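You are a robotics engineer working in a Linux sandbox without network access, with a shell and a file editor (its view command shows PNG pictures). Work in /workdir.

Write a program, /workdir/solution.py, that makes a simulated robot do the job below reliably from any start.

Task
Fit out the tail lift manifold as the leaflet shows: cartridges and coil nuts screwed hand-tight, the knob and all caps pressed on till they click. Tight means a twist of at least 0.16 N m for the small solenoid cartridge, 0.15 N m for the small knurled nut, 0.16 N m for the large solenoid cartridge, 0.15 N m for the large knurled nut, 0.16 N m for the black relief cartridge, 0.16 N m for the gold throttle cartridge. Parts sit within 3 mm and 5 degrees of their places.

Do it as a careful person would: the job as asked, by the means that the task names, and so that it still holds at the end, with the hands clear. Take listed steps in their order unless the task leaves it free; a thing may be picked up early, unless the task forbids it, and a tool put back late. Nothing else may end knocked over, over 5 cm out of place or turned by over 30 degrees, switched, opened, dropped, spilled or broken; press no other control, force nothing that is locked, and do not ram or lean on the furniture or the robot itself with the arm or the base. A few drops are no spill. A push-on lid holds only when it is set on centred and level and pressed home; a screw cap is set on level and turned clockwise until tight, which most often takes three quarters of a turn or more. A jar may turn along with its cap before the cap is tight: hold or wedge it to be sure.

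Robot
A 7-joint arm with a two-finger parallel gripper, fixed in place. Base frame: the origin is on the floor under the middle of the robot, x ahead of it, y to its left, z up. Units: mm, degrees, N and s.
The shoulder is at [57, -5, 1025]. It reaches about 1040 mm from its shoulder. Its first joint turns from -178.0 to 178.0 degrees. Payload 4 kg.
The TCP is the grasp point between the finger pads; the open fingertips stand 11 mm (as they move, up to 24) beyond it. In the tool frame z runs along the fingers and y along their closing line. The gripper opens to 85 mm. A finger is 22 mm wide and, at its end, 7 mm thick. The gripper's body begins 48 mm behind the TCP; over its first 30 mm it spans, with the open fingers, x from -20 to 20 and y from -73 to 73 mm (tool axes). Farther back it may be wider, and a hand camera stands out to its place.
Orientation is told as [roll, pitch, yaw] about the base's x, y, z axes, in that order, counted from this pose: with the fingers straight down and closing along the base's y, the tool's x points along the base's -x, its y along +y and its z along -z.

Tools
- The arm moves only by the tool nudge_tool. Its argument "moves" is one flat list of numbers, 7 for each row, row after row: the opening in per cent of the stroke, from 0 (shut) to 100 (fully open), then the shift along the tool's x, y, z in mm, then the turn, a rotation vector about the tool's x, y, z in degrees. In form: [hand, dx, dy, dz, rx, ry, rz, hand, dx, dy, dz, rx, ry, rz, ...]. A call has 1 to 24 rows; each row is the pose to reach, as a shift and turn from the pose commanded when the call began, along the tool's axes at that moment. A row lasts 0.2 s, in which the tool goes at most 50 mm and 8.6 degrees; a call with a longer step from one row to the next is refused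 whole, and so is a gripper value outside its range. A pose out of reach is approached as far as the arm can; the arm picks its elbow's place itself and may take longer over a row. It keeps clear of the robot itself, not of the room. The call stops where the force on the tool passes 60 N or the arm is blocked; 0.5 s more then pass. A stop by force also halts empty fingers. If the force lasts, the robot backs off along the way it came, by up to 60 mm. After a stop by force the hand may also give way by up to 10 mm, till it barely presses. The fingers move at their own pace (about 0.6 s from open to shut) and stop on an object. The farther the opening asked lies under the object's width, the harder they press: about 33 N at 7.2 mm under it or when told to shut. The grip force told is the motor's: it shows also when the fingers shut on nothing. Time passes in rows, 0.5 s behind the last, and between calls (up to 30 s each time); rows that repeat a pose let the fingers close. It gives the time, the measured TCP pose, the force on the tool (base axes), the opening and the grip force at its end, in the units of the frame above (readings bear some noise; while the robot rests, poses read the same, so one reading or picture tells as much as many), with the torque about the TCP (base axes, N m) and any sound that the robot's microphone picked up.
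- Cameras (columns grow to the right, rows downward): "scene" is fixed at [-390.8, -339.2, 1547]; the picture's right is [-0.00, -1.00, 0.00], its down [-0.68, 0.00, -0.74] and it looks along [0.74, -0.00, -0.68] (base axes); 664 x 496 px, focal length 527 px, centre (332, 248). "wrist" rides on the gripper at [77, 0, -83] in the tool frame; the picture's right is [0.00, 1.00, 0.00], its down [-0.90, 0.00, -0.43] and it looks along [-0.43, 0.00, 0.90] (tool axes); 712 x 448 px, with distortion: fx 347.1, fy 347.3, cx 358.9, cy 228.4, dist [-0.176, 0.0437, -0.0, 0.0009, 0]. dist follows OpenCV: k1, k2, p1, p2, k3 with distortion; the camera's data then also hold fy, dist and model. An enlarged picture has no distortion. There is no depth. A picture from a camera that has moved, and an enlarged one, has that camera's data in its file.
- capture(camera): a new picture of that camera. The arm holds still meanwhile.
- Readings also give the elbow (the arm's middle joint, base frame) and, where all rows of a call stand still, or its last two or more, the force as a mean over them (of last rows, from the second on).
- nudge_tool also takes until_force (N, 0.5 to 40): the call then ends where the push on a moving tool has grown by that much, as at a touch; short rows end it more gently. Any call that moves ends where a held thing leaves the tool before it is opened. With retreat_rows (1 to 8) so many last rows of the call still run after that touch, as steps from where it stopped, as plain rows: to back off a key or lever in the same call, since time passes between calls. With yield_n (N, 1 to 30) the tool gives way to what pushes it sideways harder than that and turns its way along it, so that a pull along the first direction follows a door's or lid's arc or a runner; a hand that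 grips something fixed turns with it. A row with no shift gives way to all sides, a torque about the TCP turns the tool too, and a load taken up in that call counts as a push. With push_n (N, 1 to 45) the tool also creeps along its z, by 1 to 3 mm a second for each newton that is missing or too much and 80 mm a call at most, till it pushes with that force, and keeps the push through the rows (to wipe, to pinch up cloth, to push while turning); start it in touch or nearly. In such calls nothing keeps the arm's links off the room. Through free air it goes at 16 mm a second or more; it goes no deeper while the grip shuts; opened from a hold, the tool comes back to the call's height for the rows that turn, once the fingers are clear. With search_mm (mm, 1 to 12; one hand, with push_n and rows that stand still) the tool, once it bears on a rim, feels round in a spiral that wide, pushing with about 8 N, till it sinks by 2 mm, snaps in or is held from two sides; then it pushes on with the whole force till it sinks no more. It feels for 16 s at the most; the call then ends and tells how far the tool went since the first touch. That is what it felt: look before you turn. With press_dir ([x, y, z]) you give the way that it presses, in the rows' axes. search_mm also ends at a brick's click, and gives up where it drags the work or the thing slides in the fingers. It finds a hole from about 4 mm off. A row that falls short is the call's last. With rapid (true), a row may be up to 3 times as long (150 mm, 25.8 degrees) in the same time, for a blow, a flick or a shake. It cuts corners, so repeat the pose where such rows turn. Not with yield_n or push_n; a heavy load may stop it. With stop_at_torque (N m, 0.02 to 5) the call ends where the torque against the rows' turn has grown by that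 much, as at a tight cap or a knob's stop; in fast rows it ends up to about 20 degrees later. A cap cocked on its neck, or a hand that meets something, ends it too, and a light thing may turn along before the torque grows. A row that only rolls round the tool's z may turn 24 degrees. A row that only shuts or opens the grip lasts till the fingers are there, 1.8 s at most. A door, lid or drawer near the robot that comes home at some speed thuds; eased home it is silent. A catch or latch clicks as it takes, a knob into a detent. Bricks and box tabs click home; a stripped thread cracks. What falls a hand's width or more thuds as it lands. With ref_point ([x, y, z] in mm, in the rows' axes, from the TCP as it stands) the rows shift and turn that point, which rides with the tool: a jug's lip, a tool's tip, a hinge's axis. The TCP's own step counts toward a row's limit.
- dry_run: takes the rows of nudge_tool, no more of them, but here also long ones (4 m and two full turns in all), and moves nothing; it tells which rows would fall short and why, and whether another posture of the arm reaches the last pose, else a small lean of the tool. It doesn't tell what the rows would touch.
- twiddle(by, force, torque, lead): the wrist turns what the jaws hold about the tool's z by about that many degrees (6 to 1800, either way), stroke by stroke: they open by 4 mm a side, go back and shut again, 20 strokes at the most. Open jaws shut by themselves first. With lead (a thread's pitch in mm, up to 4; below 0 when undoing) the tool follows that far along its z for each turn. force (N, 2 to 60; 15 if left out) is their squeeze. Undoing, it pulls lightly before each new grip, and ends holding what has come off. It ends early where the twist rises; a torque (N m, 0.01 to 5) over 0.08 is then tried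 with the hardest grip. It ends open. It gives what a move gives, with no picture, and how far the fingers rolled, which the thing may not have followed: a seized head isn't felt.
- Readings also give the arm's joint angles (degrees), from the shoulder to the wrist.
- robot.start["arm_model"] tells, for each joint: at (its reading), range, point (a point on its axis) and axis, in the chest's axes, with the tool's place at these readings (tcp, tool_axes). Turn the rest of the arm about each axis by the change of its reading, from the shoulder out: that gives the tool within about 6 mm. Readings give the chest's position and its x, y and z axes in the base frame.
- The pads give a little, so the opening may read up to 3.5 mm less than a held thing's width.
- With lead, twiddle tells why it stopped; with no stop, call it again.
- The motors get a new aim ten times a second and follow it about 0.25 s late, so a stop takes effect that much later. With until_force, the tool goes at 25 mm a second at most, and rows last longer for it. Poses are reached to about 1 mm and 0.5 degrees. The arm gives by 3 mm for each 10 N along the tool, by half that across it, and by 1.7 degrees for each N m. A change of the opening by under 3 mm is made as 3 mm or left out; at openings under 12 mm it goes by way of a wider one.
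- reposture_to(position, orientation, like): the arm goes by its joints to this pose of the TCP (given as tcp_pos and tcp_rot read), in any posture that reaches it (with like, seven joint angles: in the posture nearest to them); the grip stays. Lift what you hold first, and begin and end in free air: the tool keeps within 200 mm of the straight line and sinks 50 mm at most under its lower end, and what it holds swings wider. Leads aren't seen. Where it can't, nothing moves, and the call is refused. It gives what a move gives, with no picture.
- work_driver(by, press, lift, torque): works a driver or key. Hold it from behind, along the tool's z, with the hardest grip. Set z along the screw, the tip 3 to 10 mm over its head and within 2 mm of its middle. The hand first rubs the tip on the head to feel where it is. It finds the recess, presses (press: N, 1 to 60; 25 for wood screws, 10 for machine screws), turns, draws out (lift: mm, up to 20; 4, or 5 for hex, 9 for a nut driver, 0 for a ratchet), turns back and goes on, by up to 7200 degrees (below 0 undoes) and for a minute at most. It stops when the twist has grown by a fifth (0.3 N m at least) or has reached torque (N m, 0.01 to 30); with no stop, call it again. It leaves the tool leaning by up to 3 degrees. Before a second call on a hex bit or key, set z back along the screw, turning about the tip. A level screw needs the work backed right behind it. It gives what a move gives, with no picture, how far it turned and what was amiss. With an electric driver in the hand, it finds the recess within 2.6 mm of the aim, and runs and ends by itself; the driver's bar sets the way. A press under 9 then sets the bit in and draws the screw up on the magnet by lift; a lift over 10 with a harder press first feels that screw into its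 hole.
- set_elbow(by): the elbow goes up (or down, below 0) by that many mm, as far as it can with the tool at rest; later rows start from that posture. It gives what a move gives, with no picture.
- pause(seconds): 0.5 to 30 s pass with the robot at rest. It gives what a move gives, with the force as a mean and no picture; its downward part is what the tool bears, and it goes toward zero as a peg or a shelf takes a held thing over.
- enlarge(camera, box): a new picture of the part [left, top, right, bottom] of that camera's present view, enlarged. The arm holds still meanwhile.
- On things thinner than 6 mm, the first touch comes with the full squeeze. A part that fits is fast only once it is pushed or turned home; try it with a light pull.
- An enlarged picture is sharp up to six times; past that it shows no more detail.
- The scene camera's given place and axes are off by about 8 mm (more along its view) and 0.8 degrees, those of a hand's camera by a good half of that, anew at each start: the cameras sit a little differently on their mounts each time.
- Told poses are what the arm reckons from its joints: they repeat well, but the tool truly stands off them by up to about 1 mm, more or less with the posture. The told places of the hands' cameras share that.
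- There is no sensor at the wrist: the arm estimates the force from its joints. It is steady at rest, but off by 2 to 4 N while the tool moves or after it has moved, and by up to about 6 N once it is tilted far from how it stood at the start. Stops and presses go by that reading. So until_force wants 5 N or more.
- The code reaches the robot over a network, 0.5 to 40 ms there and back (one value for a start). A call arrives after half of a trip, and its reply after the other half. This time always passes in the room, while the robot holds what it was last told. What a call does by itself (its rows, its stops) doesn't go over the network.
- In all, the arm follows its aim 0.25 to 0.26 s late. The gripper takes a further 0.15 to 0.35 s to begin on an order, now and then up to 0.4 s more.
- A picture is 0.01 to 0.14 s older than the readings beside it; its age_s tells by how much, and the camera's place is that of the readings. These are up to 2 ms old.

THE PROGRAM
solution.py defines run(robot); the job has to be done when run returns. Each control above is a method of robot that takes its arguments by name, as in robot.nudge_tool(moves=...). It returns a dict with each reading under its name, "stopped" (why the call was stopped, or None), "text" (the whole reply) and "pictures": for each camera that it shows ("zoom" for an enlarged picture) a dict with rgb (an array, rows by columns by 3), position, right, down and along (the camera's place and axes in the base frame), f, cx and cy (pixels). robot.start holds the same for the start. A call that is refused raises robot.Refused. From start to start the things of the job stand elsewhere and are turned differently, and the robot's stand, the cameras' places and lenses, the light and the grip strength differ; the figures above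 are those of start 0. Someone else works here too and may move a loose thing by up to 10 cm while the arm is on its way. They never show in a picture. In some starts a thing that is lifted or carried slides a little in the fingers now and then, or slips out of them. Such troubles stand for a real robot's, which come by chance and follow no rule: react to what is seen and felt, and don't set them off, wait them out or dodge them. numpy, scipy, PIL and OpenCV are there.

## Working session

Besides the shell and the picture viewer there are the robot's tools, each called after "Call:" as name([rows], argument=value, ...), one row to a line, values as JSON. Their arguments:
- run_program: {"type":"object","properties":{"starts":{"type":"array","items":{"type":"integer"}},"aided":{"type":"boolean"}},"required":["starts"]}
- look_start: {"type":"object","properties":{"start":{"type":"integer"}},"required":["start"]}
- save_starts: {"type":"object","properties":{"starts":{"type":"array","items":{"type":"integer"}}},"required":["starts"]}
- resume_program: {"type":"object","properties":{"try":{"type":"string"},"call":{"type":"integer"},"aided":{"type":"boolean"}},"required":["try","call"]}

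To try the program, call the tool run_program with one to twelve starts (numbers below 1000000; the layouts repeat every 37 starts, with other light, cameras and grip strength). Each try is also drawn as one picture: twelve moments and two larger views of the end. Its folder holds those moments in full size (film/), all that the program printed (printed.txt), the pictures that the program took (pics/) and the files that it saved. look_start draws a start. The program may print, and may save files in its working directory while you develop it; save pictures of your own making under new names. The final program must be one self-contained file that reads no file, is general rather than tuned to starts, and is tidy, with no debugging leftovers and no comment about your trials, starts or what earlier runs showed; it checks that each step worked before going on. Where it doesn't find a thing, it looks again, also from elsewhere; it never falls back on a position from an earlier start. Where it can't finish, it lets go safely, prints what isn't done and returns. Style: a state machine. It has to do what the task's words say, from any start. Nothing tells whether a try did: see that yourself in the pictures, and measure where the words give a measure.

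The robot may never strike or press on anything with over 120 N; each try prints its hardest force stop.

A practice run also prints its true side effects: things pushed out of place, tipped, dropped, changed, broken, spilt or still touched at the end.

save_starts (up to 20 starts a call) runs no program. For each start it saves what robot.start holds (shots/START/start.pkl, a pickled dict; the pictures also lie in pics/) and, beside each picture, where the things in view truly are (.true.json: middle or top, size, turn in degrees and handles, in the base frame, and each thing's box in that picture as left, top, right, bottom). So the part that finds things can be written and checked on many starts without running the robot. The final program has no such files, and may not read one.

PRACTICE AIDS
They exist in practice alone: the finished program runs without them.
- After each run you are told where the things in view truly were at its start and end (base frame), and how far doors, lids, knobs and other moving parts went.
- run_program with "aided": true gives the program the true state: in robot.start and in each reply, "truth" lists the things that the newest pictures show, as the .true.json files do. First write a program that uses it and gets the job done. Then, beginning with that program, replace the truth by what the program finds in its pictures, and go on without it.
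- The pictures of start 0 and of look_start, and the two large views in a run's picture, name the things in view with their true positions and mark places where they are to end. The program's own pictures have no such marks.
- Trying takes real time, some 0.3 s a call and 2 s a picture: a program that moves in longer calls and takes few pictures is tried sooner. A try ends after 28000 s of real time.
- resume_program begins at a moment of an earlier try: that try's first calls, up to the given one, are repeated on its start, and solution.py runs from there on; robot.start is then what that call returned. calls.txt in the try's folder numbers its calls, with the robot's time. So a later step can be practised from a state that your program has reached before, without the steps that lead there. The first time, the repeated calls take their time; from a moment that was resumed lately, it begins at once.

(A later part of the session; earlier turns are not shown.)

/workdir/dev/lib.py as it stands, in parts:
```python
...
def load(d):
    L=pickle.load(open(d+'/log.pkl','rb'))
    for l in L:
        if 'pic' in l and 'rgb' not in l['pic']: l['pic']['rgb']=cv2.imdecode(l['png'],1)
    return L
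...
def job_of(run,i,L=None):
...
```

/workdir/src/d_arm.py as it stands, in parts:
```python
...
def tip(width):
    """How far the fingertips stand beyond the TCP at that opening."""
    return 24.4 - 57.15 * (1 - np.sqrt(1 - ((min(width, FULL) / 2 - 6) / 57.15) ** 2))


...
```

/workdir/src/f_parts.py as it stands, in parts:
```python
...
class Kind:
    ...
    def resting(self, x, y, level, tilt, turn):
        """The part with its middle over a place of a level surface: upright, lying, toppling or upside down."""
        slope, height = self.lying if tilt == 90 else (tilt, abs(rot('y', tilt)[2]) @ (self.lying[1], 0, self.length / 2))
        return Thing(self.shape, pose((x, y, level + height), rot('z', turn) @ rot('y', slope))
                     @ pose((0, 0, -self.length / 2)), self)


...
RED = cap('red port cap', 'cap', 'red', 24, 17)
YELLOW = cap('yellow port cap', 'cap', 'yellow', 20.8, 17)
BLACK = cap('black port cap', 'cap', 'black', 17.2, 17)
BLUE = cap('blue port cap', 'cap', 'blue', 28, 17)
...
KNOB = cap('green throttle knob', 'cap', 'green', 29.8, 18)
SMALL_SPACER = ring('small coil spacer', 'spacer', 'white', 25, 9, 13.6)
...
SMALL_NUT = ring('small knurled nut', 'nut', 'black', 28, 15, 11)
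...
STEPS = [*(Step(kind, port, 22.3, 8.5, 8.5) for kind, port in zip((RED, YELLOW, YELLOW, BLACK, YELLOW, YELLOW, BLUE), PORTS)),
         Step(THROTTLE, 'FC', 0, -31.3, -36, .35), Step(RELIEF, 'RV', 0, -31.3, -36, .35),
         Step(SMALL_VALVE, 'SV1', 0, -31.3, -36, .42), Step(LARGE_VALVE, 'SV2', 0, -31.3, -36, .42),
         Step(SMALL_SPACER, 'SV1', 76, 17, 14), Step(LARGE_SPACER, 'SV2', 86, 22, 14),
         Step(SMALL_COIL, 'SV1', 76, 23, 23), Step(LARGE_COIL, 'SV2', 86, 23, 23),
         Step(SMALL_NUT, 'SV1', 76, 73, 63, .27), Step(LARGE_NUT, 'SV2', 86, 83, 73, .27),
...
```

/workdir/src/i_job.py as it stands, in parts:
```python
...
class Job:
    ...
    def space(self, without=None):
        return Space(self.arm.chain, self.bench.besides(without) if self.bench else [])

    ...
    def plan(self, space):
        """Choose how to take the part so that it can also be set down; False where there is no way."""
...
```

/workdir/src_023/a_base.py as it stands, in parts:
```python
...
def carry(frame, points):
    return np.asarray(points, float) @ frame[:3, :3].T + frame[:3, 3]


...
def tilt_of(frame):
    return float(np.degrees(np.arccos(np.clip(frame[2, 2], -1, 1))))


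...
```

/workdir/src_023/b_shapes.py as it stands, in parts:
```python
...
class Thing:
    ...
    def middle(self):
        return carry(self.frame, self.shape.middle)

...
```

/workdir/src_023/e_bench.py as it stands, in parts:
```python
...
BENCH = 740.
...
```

```bash
cd /workdir && cat dev/show.sh dev/faults.sh dev/trace.py dev/flip.py dev/lib.py dev/pics.py dev/ed.py
```

```text
#!/bin/bash
# show.sh run_start from to
sed -n "$2,$3p" /workdir/runs/$1/out.txt | sed -e "s/{'until_force': /uf/; s/{'stop_at_torque': /sat/; s/}//; s/  */ /g; s/ nudge / /; s/ real=.*//" -e 's/ j\[[^]]*\]//' | cut -c1-${4:-150}
#!/bin/bash
# faults of runs: faults.sh 017
for d in /workdir/runs/$1_start${2:-*}; do echo "== $(basename $d)"; grep -n -E '^[a-z].*: |Traceback|Error' $d/out.txt | cut -c1-150 | awk -F: '{k=$2 $3; if (k!=p) {if (n>1) print "      x" n; print; n=0}; n++; p=k} END {if (n>1) print "      x" n}'; done


import pickle, sys, time, traceback, os
np.set_printoptions(precision=2, suppress=True, linewidth=220)
LOG, JOB, T0 = [], [], time.time()
def _pic(self, camera='wrist', frame=None):
    reply = self.robot.capture(camera=camera) if frame is None else self.robot.enlarge(camera=camera, box=frame)
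    P = next(iter(reply['pictures'].values())); J = JOB[0]
    LOG.append(dict(tag=J.statename, step=STEPS.index(J.step) if J.todo else -1, pic={k: v for k, v in P.items() if k != 'rgb'}, png=cv2.imencode('.png', np.ascontiguousarray(P['rgb']))[1], zoom=frame,
                    tcp=self.tcp, width=self.width, joints=self.joints, truth=reply.get('truth'), t=self.reply['time_s'], fix=J.fix, gains=J.gains, M=J.manifold,
                    part=J.part and (J.part.kind.name, J.part.frame), hold=J.hold and J.hold.tool, held=J.held,
                    loose=J.bench and [(t.kind.name, t.frame) for t in J.bench.loose], fitted=J.bench and [(STEPS.index(s), t.frame) for s, t in J.bench.fitted.items()], leaflet=J.bench and J.bench.furniture[-1].frame, top=J.bench and J.bench.top))
    print(f'    pic {len(LOG) - 1}')
    return P
Arm.picture = _pic
_call = Arm.call; NC = [0]
def _c(self, control, aim, **a):
    _call(self, control, aim, **a); r = self.reply; J = JOB[0]; NC[0] += 1
    p = untwist(inverse(J.manifold) @ self.tcp)[:3] if J.manifold is not None else self.tcp[:3, 3]
    ex = {k: v for k, v in a.items() if k not in ('moves', 'position', 'orientation', 'like', 'seconds', 'press_dir')}
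    heard = [l for l in r['text'].split('\n') if l.startswith('heard')]
    print(f"    c{NC[0] + len(LOG)} {r['time_s']:.0f}s {control[:5]} n{len(a.get('moves', [])) // 7} {ex or ''} p{p} w{r['width']} F{np.array(r['contact_force'])} T{r['wrist_torque'][2]} j{self.joints.round().astype(int)} {(r['stopped'] or '').replace('stopped in row', 'STOP').replace('the force on the tool changed by as much as was asked', 'touch').split('; the comm')[0][:90]} {heard or ''}" + (' ' + ' | '.join(l for l in r['text'].split('\n') if l.startswith(('fingers rolled', 'stopped:', 'went', 'since'))) if 'search_mm' in a or control == 'twiddle' else ''))
Arm.call = _c
_fit = fit
def fit(thing, views, spreads, reaches, others=(), pivot=None):
    out = _fit(thing, views, spreads, reaches, others, pivot); name = sys._getframe(1).f_code.co_name; up = sys._getframe(2).f_code.co_name
    if name in ('measure_hold', 'sighted') or name == 'settle' and up in ('approach', 'take', 'examine'):
        pv = pose(thing.middle) if pivot is None else pivot
        print(f'    fit {name}/{up} {untwist(inverse(pv) @ out[0].frame @ inverse(thing.frame) @ pv)} share {out[1]:.2f}')
    return out
_low = Space.low_route
def _l(self, *a):
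    t = time.process_time(); p = _low(self, *a); print('    lane', p and (len(p), round(max(f[2, 3] for f in p) - BENCH)), f'{time.process_time() - t:.1f}s'); return p
Space.low_route = _l
_hollow = hollow
def hollow(*a):
    h = _hollow(*a); print('    hollow', h); return h
def _wrap(name):
    f = getattr(Job, name)
    def g(self):
        if time.time() - T0 > 3300: raise KeyboardInterrupt('watchdog')
        self.statename = name; print(f"{name.upper()} {self.step if self.todo else ''} t={self.arm.reply['time_s']:.0f} real={time.time() - T0:.0f} cpu={time.process_time():.0f}")
        try: r = f(self)
        except (ValueError, IndexError, cv2.error): traceback.print_exc(file=sys.stdout); raise
        if name in ('choose', 'make_room', 'clear_round') and r == self.approach:
            m = self.move; h = m.hold.tool; print(f'  plan {self.part.kind.name} at {untwist(inverse(self.manifold) @ pose(self.part.middle))[:3]} tilt {tilt_of(self.part.frame):.0f} tooltilt {180 - tilt_of(m.tool):.0f} phi {180 - tilt_of(h):.0f} tip {carry(h, (0, 0, tip(m.hold.width)))} w {m.hold.width:.0f} open {m.opening:.0f} cost {m.cost:.1f} aside {self.aside}')
        if name == 'survey': print('  fix', untwist(self.fix), 'M', untwist(self.manifold), 'found', len(self.bench.loose), [(t.kind.name, round(float(t.share), 2)) for t in self.bench.loose if t.share < .6])
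        return r
    g.__name__ = name; setattr(Job, name, g)
for _n in 'locate survey choose seek make_room approach examine take carry_over put_aside set_on press screw tighten inspect recover unload finish shove clear_round try_thread take_off align'.split():
    if hasattr(Job, _n): _wrap(_n)
_gauge = Job.gauge
def _g(self, part, view):
    o = _gauge(self, part, view); print('  gauge', o, 'proof', self.proof, [(round(wrap(t['yaw'] - heading(self.manifold[:3, 0]))), t['tilt']) for t in LOG[-1]['truth'] or [] if t['name'] == part.kind.name and part.kind.family == 'coil'] or ''); return o
Job.gauge = _g
_finish = Job.finish
def _f(self):
    _finish(self)
    if self.bench is None: return
    self.statename = 'verdict'; self.arm.grip(FULL); seen = {}
    for x, d in ((-100, 190), (0, 190), (150, 170)):
        self.look_at(carry(self.manifold, (x, 0, 40)), [self.manifold[:3, :3] @ unit(np.array((u, y, 1))) for y in (-.3, -.6, 0) for u in (0, -.3, .3)], d)
        for t in LOG[-1]['truth'] or []: seen[t['name'], tuple(t.get('centre', t.get('top', ())))] = t
    bad = []
    for step in STEPS:
        want = carry(step.seat(self.manifold, step.home), step.kind.shape.middle)
        c = [(np.array(t['centre']) - want, t) for (n, _), t in seen.items() if n == step.kind.name and 'centre' in t]
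        if not c: continue
        d, t = min(c, key=lambda e: np.linalg.norm(e[0])); yaw = wrap(t['yaw'] - heading(self.manifold[:3, 0])) * (step.kind.family == 'coil')
        print('  verdict', step, d @ self.manifold[:3, :3], t['tilt'], round(yaw, 1), t['yaw'])
        if (np.linalg.norm(d) > 4 or t['tilt'] > 3 or abs(yaw) > 3) and not (step.kind is YELLOW and abs(d[2]) < 1.5 and t['tilt'] < 3): bad.append(f'{step.place}:{step.kind.name}:{d.round(1)} {t["tilt"]} {yaw:.0f}')
    VERDICT.extend(bad)
VERDICT = []
_f.__name__ = 'finish'; Job.finish = _f
ONLY = None
def run(robot):
    out = sys.stdout; sys.stdout = open('out.txt', 'w', buffering=1)
    J = Job(robot); JOB.append(J); J.statename = ''
    if ONLY is not None: J.todo = [STEPS[i] for i in ONLY]
    try: J.run()
    except (Exception, KeyboardInterrupt): traceback.print_exc(file=sys.stdout); print('CRASH', file=out)
    finally: pickle.dump(LOG, open('log.pkl', 'wb')); print('left', len(J.skipped + J.todo), [str(s) for s in J.skipped + J.todo][:1], 'bad', len(VERDICT), VERDICT[:3], 'faults', sum(l.startswith('RECOVER') for l in open('out.txt')), f"t={J.arm.reply['time_s']:.0f} real={time.time() - T0:.0f}", file=out)

import random
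RND = random.Random(); _survey = Job.survey; _seats = Job.seats; _insp = Job.inspect; SKEW = dict(on=True)
def _sv(self):
    r = _survey(self); RND.seed(int(self.robot.start['pictures']['wrist']['rgb'].sum()))
    big = RND.random() < .5; cap = RND.choice([0, 1, 3, 6])
    self.todo = [STEPS[i] for i in [cap] + ([10, 12, 14, 16, 14] if big else [9, 11, 13, 15, 13])]
    for t in self.bench.loose:
        if t.kind in (STEPS[cap].kind, self.todo[4].kind): t.frame = flipped(t).frame
    return r
def _se(self, manifold, height):
    return [f @ spun(-8) for f in _seats(self, manifold, height)] if self.step.kind.family == 'coil' else _seats(self, manifold, height)
def _in(self):
    if self.step.kind.family == 'coil' and SKEW.pop('on', False):
        self.open_wide(); self.move_on(self.todo[1:]); return self.choose
    return _insp(self)
_sv.__name__ = 'survey'; Job.survey = _sv; Job.seats = _se; _in.__name__ = 'inspect'; Job.inspect = _in
import glob,pickle,sys,time,json,os
for _f in sorted(glob.glob('/workdir/src/[a-z]_*.py')): exec(compile(open(_f).read(),_f,'exec'))
sys.path.insert(0,'/workdir/dev'); from mont import mont
np.set_printoptions(precision=2,suppress=True,linewidth=200)
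def load(d):
    L=pickle.load(open(d+'/log.pkl','rb'))
    for l in L:
        if 'pic' in l and 'rgb' not in l['pic']: l['pic']['rgb']=cv2.imdecode(l['png'],1)
    return L
def bgr(v,gain=1.): return np.clip(v.rgb[...,::-1]*gain,0,255).astype(np.uint8).copy()
def dots(im,px,col=(0,0,255),r=1.,k=1):
    for p in px: cv2.circle(im,tuple(int(x) for x in np.round(((p+.5)*k-.5)*16)),int(16*r),col,-1,16,4)
def draw(im,v,t,col=(0,0,255),k=1):
    p,_=t.shape.outline(carry(inverse(t.frame),v.eye),3/v.scale(t.middle)/k); dots(im,v.project(carry(t.frame,p)),col,.8,k)
def vw(l,fix=np.eye(4),gains=np.ones(3)): return View(l['pic'],fix,gains,[Thing(fingers(round(l['width'])),l['tcp'])])
DATA=[d for d in sorted(glob.glob('/workdir/runs/01[13]_start*')) if not d.endswith(('start5','start21'))]
def touchz(d): return [float(x.split()[1]) for x in open(d+'/out.txt') if x.startswith('touch')][0]
BYNAME={s.kind.name:s.kind for s in STEPS}
def true_thing(t):
    k=BYNAME[t['name']]; R=rot('z',t['yaw'])@rot('x',t['tilt']); c=np.array(t['centre'],float)
    if k is TAMPER and t['tilt']>30: R=rot('z',t['yaw'])@rot('y',t['tilt'])
    elif t['tilt']>30: R=rot('z',t['yaw']-90)@rot('y',t['tilt'])
    return Thing(k.shape,pose(c-R@k.shape.middle,R),k)
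def truths(L):
    out=[]
    for l in L:
        for t in l['truth'] or []:
            if t['name'] in BYNAME and not any(o['name']==t['name'] and o['centre']==t['centre'] for o in out): out.append(t)
    return out
def bench_of(l):
    b=Bench(l['M'],l['leaflet'],l['top']); b.loose=[Thing(BYNAME[n].shape,f,BYNAME[n],1.,True) for n,f in l['loose']]
    b.fitted={STEPS[i]:Thing(STEPS[i].kind.shape,f,STEPS[i].kind) for i,f in l['fitted']}; return b
def part_of(l,b): return min((t for t in b.loose if t.kind.name==l['part'][0]),key=lambda t:np.linalg.norm(t.frame[:3,3]-l['part'][1][:3,3]))
def V(l): return vw(l,l['fix'],l['gains'])
class Rb: pass
def job_of(run,i,L=None):
    L=L or load('/workdir/runs/'+run); l=L[i]; r=Rb(); r.start=pickle.load(open('/workdir/shots/%d/start.pkl'%(int(run.split('start')[1])%37),'rb')); J=Job(r)
    J.manifold,J.fix,J.gains,J.bench=l['M'],l['fix'],l['gains'],bench_of(l); J.todo=STEPS[l['step']:]
    J.arm.reply=dict(r.start,tcp_pos=l['tcp'][:3,3],tcp_rot=Rotation.from_matrix(l['tcp'][:3,:3]@downward(0)).as_euler('xyz',degrees=True),width=l['width']); J.arm.reply['joint angles']=l['joints']; J.arm.aim=l['tcp']
    if l['part']:
        k=BYNAME[l['part'][0]]; J.part=Thing(k.shape,l['part'][1],k) if l['held'] or not any(t.kind is k for t in J.bench.loose) else part_of(l,J.bench)
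    if l['held']: J.held=True; J.hold=Hold(l['hold'],l['width'],l['width'])
    return J
"""pics.py out.png run:idx,idx ... ; draws believed loose parts (red), current part (blue), fixed (none)"""
exec(open('/workdir/dev/lib.py').read())
ims=[]; W=int(os.environ.get('W',534)); C=int(os.environ.get('C',3))
for arg in sys.argv[2:]:
    run,idx=arg.split(':'); L=load('/workdir/runs/'+run)
    for i in map(int,idx.split(',')):
        l=L[i]; v=vw(l,l['fix'],l['gains']); im=bgr(v,float(os.environ.get('G',1)))
        if not os.environ.get('RAW'):
            for n,f in l['loose'] or []: draw(im,v,Thing(BYNAME[n].shape,f))
            if l['part']:
                k=BYNAME[l['part'][0]]; draw(im,v,Thing(k.shape,l['tcp']@inverse(l['hold']) if l['held'] else l['part'][1]),(255,0,0))
        cv2.putText(im,f"{run[-7:]} {i} {l['tag']}",(5,22),0,.7,(255,0,255),2)
        ims.append(cv2.resize(im,(W,W*448//712),interpolation=cv2.INTER_AREA))
        if l['part'] and os.environ.get('T'):
            print(i,l['part'][0],'belief',carry(l['part'][1],BYNAME[l['part'][0]].shape.middle),[(t['centre'],t['yaw'],t['tilt']) for t in l['truth'] or [] if t['name']==l['part'][0]])
while len(ims)%C: ims.append(ims[0]*0)
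cv2.imwrite(sys.argv[1],np.vstack([np.hstack(ims[i:i+C]) for i in range(0,len(ims),C)]))
def sub(path, old, new, count=1):
    path='/workdir/src/'+path if '/' not in path else path
    s=open(path).read(); assert s.count(old)>=1, (path, old); open(path,'w').write(s.replace(old,new,count))
def between(path, first, nxt, new):
    path='/workdir/src/'+path if '/' not in path else path
    s=open(path).read(); a=s.index(first); b=s.index(nxt,a+1) if nxt else len(s); open(path,'w').write(s[:a]+new+s[b:])
```

```bash
cd /workdir && dev/show.sh 024_start19 285 425 170
```

```text
 c223 469s n1 p[-28.75 18.47 27.1 ] w50.9 F[-0.4 1.5 0.7] T-0.13 
 c224 471s n7 p[-28.75 18.57 126.1 ] w50.9 F[-0.2 0.5 -1.2] T-0.16 
INSPECT large solenoid cartridge at SV2 t=471
 c225 472s n1 p[-28.75 18.67 126.2 ] w84.7 F[-0.1 0.5 -1.3] T-0.17 
 pic 58
 fit sighted/gauge [ 0.03 -0.07 0.35 -0. 0. -0.01] share 0.90
 pic 59
 gauge [ 0.05 0.21 -0.79 0.46 0. ] proof True 
CHOOSE large coil spacer at SV2 t=472
MAKE_ROOM large coil spacer at SV2 t=472
SHOVE large coil spacer at SV2 t=472
 c228 477s n12 p[-355.92 152.36 29. ] w84.7 F[0.1 0.7 1.7] T-0.06 
 c229 478s pause n0 p[-355.62 152.46 29.3 ] w84.7 F[0. 0.7 1.6] T-0.06 
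 pic 60
 c231 480s n1 p[-355.62 152.46 29.1 ] w0.0 F[0.1 0.7 1.7] T-0.06 
 c232 483s n12 uf8 p[-354.62 154.06 -29.4 ] w0.0 F[-0.5 0. -0.1] T0.21 
 c233 486s n11 uf6 p[-354.73 155.26 -33.1 ] w0.0 F[-1.5 0.8 1.7] T0.08 STOP 9: touch 
 c234 489s n13 uf12 p[-318.88 119.1 -33.4 ] w0.0 F[ 0.8 -0.4 1.2] T-0.03 
 c235 491s n6 p[-318.58 119.01 32.6 ] w0.0 F[ 0.4 0.5 -1.2] T-0.11 
 c236 492s n1 p[-318.78 119. 33. ] w84.7 F[ 0.7 0.7 -1. ] T-0.08 
 pic 61
CHOOSE large coil spacer at SV2 t=492
MAKE_ROOM large coil spacer at SV2 t=492
SHOVE large coil spacer at SV2 t=492
 c238 496s n5 p[-352.52 148.26 28.2 ] w84.7 F[0.2 0.8 0.5] T-0.02 
 c239 497s pause n0 p[-352.62 148.16 28.5 ] w84.7 F[0. 0.8 0.4] T-0.02 
 pic 62
 c241 499s n1 p[-352.62 148.06 28.3 ] w0.0 F[0. 0.8 0.5] T-0.03 
 c242 502s n12 uf8 p[-352.42 148.56 -29.5 ] w0.0 F[1.5 0.4 1.2] T-0.01 
 c243 504s n10 uf6 p[-352.32 149.16 -32.9 ] w0.0 F[0.5 0.4 1.3] T0.03 STOP 8: touch 
 c244 507s n13 uf12 p[-328.16 105.29 -32.3 ] w0.0 F[0.2 0.1 0. ] T-0.1 
 c245 509s n6 p[-327.46 105.59 33.3 ] w0.0 F[ 0.4 0.9 -0.4] T-0.39 
 c246 511s n1 p[-327.46 105.69 33.2 ] w84.7 F[ 0.4 0.9 -0.4] T-0.39 
 pic 63
CHOOSE large coil spacer at SV2 t=511
MAKE_ROOM large coil spacer at SV2 t=511
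SHOVE large coil spacer at SV2 t=511
 c248 515s n5 p[-349.51 143.87 28.2 ] w84.7 F[ 1.1 1.7 -0.9] T-0.19 
 c249 516s pause n0 p[-349.61 143.77 28.4 ] w84.7 F[ 1.2 1.8 -1.3] T-0.19 
 pic 64
 c251 518s n1 p[-349.61 143.67 28.3 ] w0.0 F[ 1.3 1.8 -1.4] T-0.18 
 c252 521s n12 uf8 p[-350.51 144.57 -29.3 ] w0.0 F[-0.1 -0.9 1.5] T-0.06 
 c253 523s n10 uf6 p[-350.41 144.37 -33. ] w0.0 F[0.5 0. 1.3] T0.04 STOP 9: touch 
 c254 526s n13 uf12 p[-324.86 100.9 -33.4 ] w0.0 F[-0.3 0.4 -0.2] T-0.09 
 c255 528s n6 p[-324.66 100.2 32.3 ] w0.0 F[ 0.2 -1.3 0.5] T-0.03 
 c256 530s n1 p[-324.76 100.3 32.5 ] w85.1 F[ 0.4 -1.1 0.8] T-0.03 
 pic 65
CHOOSE large coil spacer at SV2 t=530
MAKE_ROOM large coil spacer at SV2 t=530
SHOVE large coil spacer at SV2 t=530
 c258 534s n5 p[-347.81 143.07 28.1 ] w85.1 F[-0.4 1. 0.6] T-0.16 
 c259 535s pause n0 p[-347.81 143.07 28.9 ] w85.1 F[0.8 0.5 0.7] T-0.08 
 pic 66
 c261 538s n1 p[-347.81 142.97 28.8 ] w0.0 F[0.8 0.4 0.6] T-0.07 
 c262 541s n12 uf8 p[-346.91 142.97 -29.6 ] w0.0 F[-0.5 0.3 1. ] T-0.03 
 c263 543s n10 uf6 p[-347.51 143.57 -32.8 ] w0.0 F[0.2 1.6 1.9] T-0.03 STOP 9: touch 
 c264 546s n13 uf12 p[-298.69 130.13 -32.9 ] w0.0 F[ 0.6 -0.4 2. ] T0.04 
 c265 548s n6 p[-299.49 129.43 33.3 ] w0.0 F[ 1.5 -0.7 -0.6] T-0.02 
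 c266 549s n1 p[-299.29 130.13 32.9 ] w85.1 F[ 1.3 0. -0.7] T0.0 
 pic 67
CHOOSE large coil spacer at SV2 t=549
MAKE_ROOM large coil spacer at SV2 t=549
SHOVE large coil spacer at SV2 t=549
 c268 553s n5 p[-346.31 142.57 28. ] w85.1 F[ 0.7 0.8 -0.2] T0.0 
 c269 554s pause n0 p[-346.21 142.77 28.3 ] w85.1 F[0.6 0. 0. ] T0.03 
 pic 68
 c271 556s n1 p[-346.11 142.77 28.2 ] w0.0 F[0.7 0. 0. ] T0.05 
 c272 559s n12 uf8 p[-346.31 142.87 -30. ] w0.0 F[0.2 2.1 0.8] T-0.03 
 c273 562s n10 uf6 p[-347.01 143.67 -33.1 ] w0.0 F[0.3 0.3 0.6] T-0.01 STOP 9: touch 
 c274 565s n13 uf12 p[-297.69 130.03 -33.3 ] w0.0 F[-0.9 -0.1 0.3] T-0.17 
 c275 567s n6 p[-297.79 129.73 33.2 ] w0.0 F[ 1.3 -0.4 0.2] T0.04 
 c276 568s n1 p[-297.89 129.93 33.1 ] w85.1 F[1.5 0.3 1. ] T0.02 
 pic 69
CHOOSE large coil spacer at SV2 t=568
MAKE_ROOM large coil spacer at SV2 t=568
SHOVE large coil spacer at SV2 t=568
 c278 572s n5 p[-340.01 142.38 27.9 ] w85.1 F[ 0. 0.4 -0.9] T-0.1 
 c279 573s pause n0 p[-339.81 142.48 28.4 ] w85.1 F[ 0. 0.3 -0.8] T-0.09 
 pic 70
 c281 575s n1 p[-339.81 142.48 28.3 ] w0.0 F[ 0. 0.3 -0.8] T-0.09 
 c282 578s n12 uf8 p[-340.21 142.78 -28.8 ] w0.0 F[0. 0.4 0.4] T0.17 
 c283 580s n11 uf6 p[-340.31 142.98 -33.1 ] w0.0 F[-0.4 -0.1 1.6] T0.07 STOP 9: touch 
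 c284 583s n13 uf12 p[-352.95 94.26 -32.9 ] w0.0 F[-1.2 -0.3 0.5] T-0.08 
 c285 585s n6 p[-352.95 93.96 33.4 ] w0.0 F[-0.6 0.3 0.2] T-0.3 
 c286 586s n1 p[-352.65 94.96 32.9 ] w85.1 F[0.7 1.4 0.2] T-0.12 
 pic 71
CHOOSE large coil spacer at SV2 t=586
MAKE_ROOM large coil spacer at SV2 t=586
SHOVE large coil spacer at SV2 t=586
 c288 590s n5 p[-327.62 153.39 28. ] w85.1 F[-0.3 -0.4 -0.5] T-0.12 
 c289 591s pause n0 p[-328.02 152.99 28.4 ] w85.1 F[-0.3 -0.1 -0.6] T-0.13 
 pic 72
 c291 593s n1 p[-327.92 152.99 28.3 ] w0.0 F[-0.3 -0.1 -0.6] T-0.14 
 c292 596s n12 uf8 p[-328.52 152.79 -29.7 ] w0.0 F[ 0.3 -0.1 0.6] T-0.04 
 c293 598s n6 uf6 p[-328.32 152.49 -38.1 ] w0.0 F[-0.1 -0.3 0.2] T0.05 
 c294 601s n13 uf12 p[-352.07 111.76 -36.4 ] w0.0 F[-0.1 -0.4 2.7] T-0.1 
 c295 603s n6 p[-352.17 111.26 28.7 ] w0.0 F[ 0.1 0.1 -1.2] T-0.17 
 c296 604s n1 p[-352.07 111.36 28.6 ] w85.1 F[ 0.2 0.2 -1.2] T-0.17 
 pic 73
CHOOSE large coil spacer at SV2 t=604
MAKE_ROOM large coil spacer at SV2 t=604
SHOVE large coil spacer at SV2 t=604
 c298 609s n5 p[-391.68 117.71 27.6 ] w85.1 F[-0.5 -0.2 0.6] T-0.07 
 c299 610s pause n0 p[-391.88 117.81 28.4 ] w85.1 F[-0.4 0.4 0.4] T-0.08 
 pic 74
 c301 612s n1 p[-391.88 117.81 28.3 ] w0.0 F[-0.4 0.4 0.4] T-0.09 
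 c302 615s n12 uf8 p[-391.38 118.51 -29.8 ] w0.0 F[-0.3 0.4 1.4] T0.02 
 c303 616s n6 uf6 p[-391.58 118.91 -37.7 ] w0.0 F[ 0.3 -0.4 0.8] T0.18 
 c304 620s n15 uf12 p[-340.94 89.08 -37.5 ] w0.0 F[-0.9 0.3 1. ] T-0.2 
 c305 622s n6 p[-341.04 88.98 28.1 ] w0.0 F[ 0.8 -0.9 0.1] T-0.18 
 c306 623s n1 p[-340.84 89.88 28.6 ] w85.1 F[ 1.3 -0.2 0.6] T-0.13 
 pic 75
CHOOSE large coil spacer at SV2 t=623
MAKE_ROOM large coil spacer at SV2 t=623
SHOVE large coil spacer at SV2 t=623
 c308 626s n5 p[-346.84 89.27 28.4 ] w85.1 F[0.6 0.7 0.3] T-0.03 
 c309 628s pause n0 p[-346.84 89.37 28.8 ] w85.1 F[0.6 0.7 0.3] T-0.05 
 pic 76
 c311 630s n1 p[-346.74 89.37 28.7 ] w0.0 F[0.7 0.8 0.3] T-0.02 
 c312 632s n12 uf8 p[-346.74 89.37 -30.1 ] w0.0 F[-0.4 -0.8 1.8] T-0.02 
 c313 634s n6 uf6 p[-346.94 88.67 -37.9 ] w0.0 F[ 0.4 -1.2 0.8] T0.16 
 c314 638s n15 uf12 p[-290.12 73.84 -37.3 ] w0.0 F[ 0.6 -0.4 0.3] T0.05 
 c315 639s n6 p[-290.52 74.14 28.4 ] w0.0 F[-0.1 -0.3 0.7] T-0.12 
 c316 641s n1 p[-290.62 74.14 28.5 ] w84.7 F[ 0. -0.2 0.1] T-0.11 
 pic 77
CHOOSE large coil spacer at SV2 t=641
MAKE_ROOM large coil spacer at SV2 t=641
SHOVE large coil spacer at SV2 t=641
 c318 644s n6 p[-297.34 85.13 27.1 ] w84.7 F[0.1 0.7 0.5] T-0.08 
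 c319 646s pause n0 p[-297.44 85.23 27.6 ] w84.7 F[0.1 0.7 0.5] T-0.08 
 pic 78
 c321 648s n1 p[-297.34 85.23 27.5 ] w0.0 F[0.1 0.7 0.5] T-0.07 
 c322 650s n12 uf8 p[-297.64 84.23 -31.3 ] w0.0 F[ 0.6 -0.5 -0.2] T0.08 
 c323 652s n6 uf6 p[-297.34 84.63 -38.2 ] w0.0 F[0.4 0.7 1. ] T0.11 
 c324 655s n13 uf12 p[-256.01 61.38 -37.6 ] w0.0 F[ 0.7 0.2 -0.1] T0.0 
 c325 657s n6 p[-255.81 60.18 27.5 ] w0.0 F[-0.7 -0.3 -0.2] T-0.09 
 c326 658s n1 p[-255.91 60.28 27.8 ] w85.1 F[-0.2 -0.8 0. ] T-0.09 
 pic 79
CHOOSE large coil spacer at SV2 t=658
 plan large coil spacer at [-239.28 49.65 -63.78] tilt 0 tooltilt 0 phi 0 tip [0. 0. 4.] w 28 open 44 cost 24.5 aside False
APPROACH large coil spacer at SV2 t=658
```

```bash
cd /workdir && grep -n -E '^[A-Z_]+ |plan|hollow|^[a-z]' runs/024_start6/out.txt | sed -n 1,90p | sed -e 's/ real=.*//' | cut -c1-190
```

```text
1:LOCATE red port cap at P t=0
6:SURVEY red port cap at P t=12
51:CHOOSE black port cap at M t=72
52:MAKE_ROOM black port cap at M t=72
53:  plan black port cap at [ 270.27 -226.86  -59.52] tilt 180 tooltilt 60 phi 120 tip [-5.53  0.    4.29] w 17 open 33 cost 34.5 aside True
54:APPROACH black port cap at M t=72
60:TAKE black port cap at M t=106
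70:CARRY_OVER black port cap at M t=117
84:PUT_ASIDE black port cap at M t=123
89:CHOOSE black port cap at M t=130
90:MAKE_ROOM black port cap at M t=130
91:  plan black port cap at [280.  -80.  -59.4] tilt 90 tooltilt 0 phi 90 tip [ 3.5  -0.    9.75] w 17 open 33 cost 5.3 aside True
92:APPROACH black port cap at M t=130
93:EXAMINE black port cap at M t=130
99:    hollow 0.8295454545454546
100:CHOOSE black port cap at M t=138
101:MAKE_ROOM black port cap at M t=138
102:  plan black port cap at [279.61 -81.25 -59.62] tilt 90 tooltilt 0 phi 90 tip [-3.5   0.    9.75] w 17 open 33 cost 6.8 aside True
103:APPROACH black port cap at M t=138
111:TAKE black port cap at M t=148
121:CARRY_OVER black port cap at M t=158
129:PUT_ASIDE black port cap at M t=162
134:CHOOSE black port cap at M t=170
135:MAKE_ROOM black port cap at M t=170
136:  plan black port cap at [280.  -80.  -59.4] tilt 90 tooltilt 0 phi 90 tip [-3.5   0.    9.75] w 17 open 33 cost 6.8 aside True
137:APPROACH black port cap at M t=170
138:EXAMINE black port cap at M t=170
143:    hollow 0.36363636363636365
144:CHOOSE black port cap at M t=174
145:MAKE_ROOM black port cap at M t=174
146:  plan black port cap at [280.59 -80.15 -59.53] tilt 90 tooltilt 0 phi 90 tip [-3.5   0.    9.75] w 17 open 33 cost 6.8 aside True
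147:APPROACH black port cap at M t=174
148:EXAMINE black port cap at M t=174
153:    hollow 1.0
154:CHOOSE black port cap at M t=181
155:MAKE_ROOM black port cap at M t=181
156:  plan black port cap at [280.75 -80.75 -59.86] tilt 90 tooltilt 0 phi 90 tip [-3.5   0.    9.75] w 17 open 33 cost 6.8 aside True
157:APPROACH black port cap at M t=181
163:TAKE black port cap at M t=186
173:CARRY_OVER black port cap at M t=196
183:PUT_ASIDE black port cap at M t=200
188:CHOOSE black port cap at M t=208
189:MAKE_ROOM black port cap at M t=208
190:  plan black port cap at [280.  -80.  -59.4] tilt 90 tooltilt 0 phi 90 tip [-3.5  -0.    9.75] w 17 open 33 cost 5.3 aside True
191:APPROACH black port cap at M t=208
192:EXAMINE black port cap at M t=208
198:    hollow 0.2727272727272727
199:CHOOSE black port cap at M t=215
200:MAKE_ROOM black port cap at M t=215
201:  plan black port cap at [277.79 -76.95 -59.74] tilt 90 tooltilt 0 phi 90 tip [-3.5  -0.    9.75] w 17 open 33 cost 5.3 aside True
202:APPROACH black port cap at M t=215
210:TAKE black port cap at M t=226
220:CARRY_OVER black port cap at M t=236
228:PUT_ASIDE black port cap at M t=238
233:CHOOSE black port cap at M t=246
234:MAKE_ROOM black port cap at M t=246
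235:SHOVE black port cap at M t=246
246:CHOOSE black port cap at M t=261
247:MAKE_ROOM black port cap at M t=261
248:  plan black port cap at [262.09 -61.81 -59.48] tilt 90 tooltilt 0 phi 90 tip [ 3.5  -0.    9.75] w 17 open 33 cost 6.8 aside True
249:APPROACH black port cap at M t=261
250:EXAMINE black port cap at M t=261
255:    hollow 0.8636363636363636
256:CHOOSE black port cap at M t=265
257:MAKE_ROOM black port cap at M t=265
258:  plan black port cap at [262.07 -61.6  -59.82] tilt 90 tooltilt 0 phi 90 tip [-3.5  -0.    9.75] w 17 open 33 cost 5.3 aside True
259:APPROACH black port cap at M t=265
265:TAKE black port cap at M t=269
275:CARRY_OVER black port cap at M t=278
283:PUT_ASIDE black port cap at M t=281
288:CHOOSE black port cap at M t=288
289:MAKE_ROOM black port cap at M t=288
290:  plan black port cap at [280.  -80.  -59.4] tilt 90 tooltilt 0 phi 90 tip [-3.5   0.    9.75] w 17 open 33 cost 5.3 aside True
291:APPROACH black port cap at M t=288
292:EXAMINE black port cap at M t=288
298:    hollow 0.2727272727272727
299:CHOOSE black port cap at M t=295
300:MAKE_ROOM black port cap at M t=295
301:  plan black port cap at [279.88 -78.31 -59.72] tilt 90 tooltilt 0 phi 90 tip [-3.5   0.    9.75] w 17 open 33 cost 5.3 aside True
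302:APPROACH black port cap at M t=295
310:TAKE black port cap at M t=305
320:CARRY_OVER black port cap at M t=315
328:PUT_ASIDE black port cap at M t=318
333:CHOOSE black port cap at M t=325
334:MAKE_ROOM black port cap at M t=325
335:  plan black port cap at [280.  -80.  -59.4] tilt 90 tooltilt 0 phi 90 tip [-3.5   0.    9.75] w 17 open 33 cost 5.3 aside True
336:APPROACH black port cap at M t=325
337:EXAMINE black port cap at M t=325
343:    hollow 0.26136363636363635
344:CHOOSE black port cap at M t=333
```

```bash
cd /workdir && export OMP_NUM_THREADS=1 OPENBLAS_NUM_THREADS=1 && sed -n 93,100p runs/024_start6/out.txt | cut -c1-150 && cat > tmp/t9.py <<'E'
exec(open('/workdir/dev/lib.py').read())
L=load('/workdir/runs/024_start6')
J=job_of('024_start6',24,L)
print(J.step,J.part.kind.name,tilt_of(J.part.frame))
for kind,step in ((BLACK,3),(YELLOW,1),(RED,0),(BLUE,6),(KNOB,18),(SMALL_NUT,15),(SMALL_SPACER,11)):
  J.todo=STEPS[step:]
  J.bench.loose.remove(J.part)
  for turn in (0,45,90,135,180,225,270,315):
    J.part=kind.resting(*J.part.middle[:2],BENCH,90,turn); J.bench.loose.append(J.part)
    J.aside=False; t=time.time(); ok=J.plan(J.space()); m=J.move
    print(kind.name,turn,ok,m and (round(m.cost,1),round(180-tilt_of(m.tool)),round(180-tilt_of(m.hold.tool)),carry(m.hold.tool,(0,0,tip(m.hold.width))),round(m.hold.cost,1)),round(time.time()-t,1))
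    J.bench.loose.remove(J.part)
  J.bench.loose.append(J.part)
E
python tmp/t9.py
```

```text
EXAMINE black port cap at M t=130 real=176 cpu=55
    c68 136s nudge n24  p[ 259.18 -102.86   32.9 ] w27.3 F[ 0.5  0.9 -0.9] T-0.03 j[ -50   41   56  111  -57   44 -127]  
    c69 137s nudge n2  p[ 259.53 -103.78   33.1 ] w27.3 F[ 0.9  0.6 -0.4] T0.03 j[ -50   41   57  111  -57   44 -128]  
    c70 138s pause n0  p[ 259.53 -103.64   33.3 ] w27.3 F[ 1.2  0.4 -0.5] T0.02 j[ -50   41   57  111  -57   44 -128]  
    pic 20
    pic 21
    hollow 0.8295454545454546
CHOOSE black port cap at M t=138 real=182 cpu=56
black port cap at M black port cap 90.00000000000003
black port cap 0 False None 0.6
black port cap 45 False None 0.0
black port cap 90 False None 0.0
black port cap 135 False None 0.1
black port cap 180 False None 0.1
black port cap 225 False None 0.0
black port cap 270 False None 0.0
black port cap 315 False None 0.0
yellow port cap 0 True (np.float64(39.2), 45, 45, array([-1.06,  0.  ,  3.74]), np.float64(14.5)) 2.3
yellow port cap 45 True (np.float64(41.7), 37, 52, array([-0.27, -0.  ,  6.53]), np.float64(16.3)) 0.8
yellow port cap 90 True (np.float64(44.5), 37, 52, array([-0.27,  0.  ,  6.53]), np.float64(16.3)) 1.6
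yellow port cap 135 True (np.float64(38.8), 60, 30, array([-2.58, -0.  ,  1.34]), np.float64(12.5)) 1.8
yellow port cap 180 True (np.float64(39.2), 52, 38, array([-1.84,  0.  ,  3.93]), np.float64(14.1)) 1.1
yellow port cap 225 True (np.float64(42.6), 37, 52, array([-0.27,  0.  ,  6.53]), np.float64(16.3)) 1.1
yellow port cap 270 True (np.float64(45.6), 30, 60, array([ 0.53, -0.  ,  6.54]), np.float64(15.7)) 0.6
yellow port cap 315 True (np.float64(43.2), 30, 60, array([ 0.53, -0.  ,  6.54]), np.float64(15.7)) 1.2
red port cap 0 True (np.float64(34.2), 30, 60, array([3.03, 0.  , 5.12]), np.float64(5.3)) 1.1
red port cap 45 True (np.float64(34.2), 30, 60, array([3.03, 0.  , 5.12]), np.float64(5.3)) 0.3
red port cap 90 True (np.float64(36.3), 30, 60, array([3.03, 0.  , 5.13]), np.float64(5.3)) 0.9
red port cap 135 True (np.float64(36.1), 30, 60, array([ 3.03, -0.  ,  5.13]), np.float64(5.3)) 2.5
red port cap 180 True (np.float64(34.2), 30, 60, array([3.03, 0.  , 5.12]), np.float64(5.3)) 0.9
red port cap 225 True (np.float64(34.5), 30, 60, array([ 3.03, -0.  ,  5.12]), np.float64(5.3)) 0.7
red port cap 270 True (np.float64(36.6), 30, 60, array([ 3.03, -0.  ,  5.13]), np.float64(5.3)) 0.6
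red port cap 315 True (np.float64(34.4), 30, 60, array([ 3.03, -0.  ,  5.12]), np.float64(5.3)) 0.6
blue port cap 0 True (np.float64(31.5), 45, 45, array([2.47, 0.  , 4.4 ]), np.float64(5.3)) 2.5
blue port cap 45 True (np.float64(32.4), 37, 52, array([ 2.78, -0.  ,  4.74]), np.float64(5.3)) 1.4
blue port cap 90 True (np.float64(35.2), 37, 52, array([2.78, 0.  , 4.74]), np.float64(5.3)) 5.4
blue port cap 135 True (np.float64(33.9), 52, 37, array([2.13, 0.  , 1.22]), np.float64(4.4)) 7.0
blue port cap 180 True (np.float64(31.5), 45, 45, array([2.47, 0.  , 4.4 ]), np.float64(5.3)) 2.7
blue port cap 225 True (np.float64(33.4), 37, 52, array([2.78, 0.  , 4.74]), np.float64(5.3)) 3.5
blue port cap 270 True (np.float64(36.0), 30, 60, array([ 3.03, -0.  ,  5.13]), np.float64(5.3)) 1.2
blue port cap 315 True (np.float64(33.8), 30, 60, array([ 3.03, -0.  ,  5.13]), np.float64(5.3)) 2.4
green throttle knob 0 True (np.float64(28.4), 45, 45, array([2.47, 0.  , 1.53]), np.float64(4.5)) 1.8
green throttle knob 45 True (np.float64(29.0), 30, 60, array([6.06, 0.  , 3.63]), np.float64(3.7)) 0.7
green throttle knob 90 True (np.float64(31.0), 30, 60, array([6.06, 0.  , 3.63]), np.float64(3.7)) 1.8
green throttle knob 135 True (np.float64(29.5), 60, 30, array([ 1.75, -0.  ,  0.97]), np.float64(4.0)) 2.1
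green throttle knob 180 True (np.float64(28.4), 45, 45, array([2.47, 0.  , 1.53]), np.float64(4.5)) 1.6
green throttle knob 225 True (np.float64(29.0), 30, 60, array([ 6.06, -0.  ,  3.62]), np.float64(3.7)) 1.5
green throttle knob 270 True (np.float64(30.8), 30, 60, array([ 6.06, -0.  ,  3.63]), np.float64(3.7)) 1.1
green throttle knob 315 True (np.float64(28.9), 30, 60, array([6.06, 0.  , 3.62]), np.float64(3.7)) 1.4
small knurled nut 0 True (np.float64(29.0), 45, 45, array([2.47, 0.  , 1.53]), np.float64(5.0)) 1.1
small knurled nut 45 True (np.float64(29.8), 37, 52, array([ 2.78, -0.  ,  1.87]), np.float64(5.2)) 0.3
small knurled nut 90 True (np.float64(32.6), 37, 52, array([2.78, 0.  , 1.87]), np.float64(5.2)) 1.7
small knurled nut 135 True (np.float64(31.7), 45, 45, array([2.47, 0.  , 1.53]), np.float64(5.0)) 1.6
small knurled nut 180 True (np.float64(29.0), 45, 45, array([2.47, 0.  , 1.53]), np.float64(5.0)) 0.9
small knurled nut 225 True (np.float64(30.5), 37, 52, array([2.78, 0.  , 1.87]), np.float64(5.2)) 0.9
small knurled nut 270 True (np.float64(32.7), 30, 60, array([ 3.03, -0.  ,  2.25]), np.float64(5.4)) 0.6
small knurled nut 315 True (np.float64(30.8), 30, 60, array([ 3.03, -0.  ,  2.25]), np.float64(5.4)) 0.9
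small coil spacer 0 True (np.float64(34.5), 30, 60, array([3.03, 0.  , 2.25]), np.float64(9.2)) 1.9
small coil spacer 45 True (np.float64(34.5), 30, 60, array([3.03, 0.  , 2.25]), np.float64(9.2)) 0.6
small coil spacer 90 True (np.float64(36.7), 30, 60, array([3.03, 0.  , 2.25]), np.float64(9.2)) 2.6
small coil spacer 135 True (np.float64(36.4), 30, 60, array([ 3.03, -0.  ,  2.25]), np.float64(9.2)) 3.8
small coil spacer 180 True (np.float64(34.5), 30, 60, array([3.03, 0.  , 2.25]), np.float64(9.2)) 1.6
small coil spacer 225 True (np.float64(34.7), 30, 60, array([ 3.03, -0.  ,  2.25]), np.float64(9.2)) 1.9
small coil spacer 270 True (np.float64(36.8), 30, 60, array([ 3.03, -0.  ,  2.25]), np.float64(9.2)) 1.3
small coil spacer 315 True (np.float64(34.6), 30, 60, array([3.03, 0.  , 2.25]), np.float64(9.2)) 1.2
```

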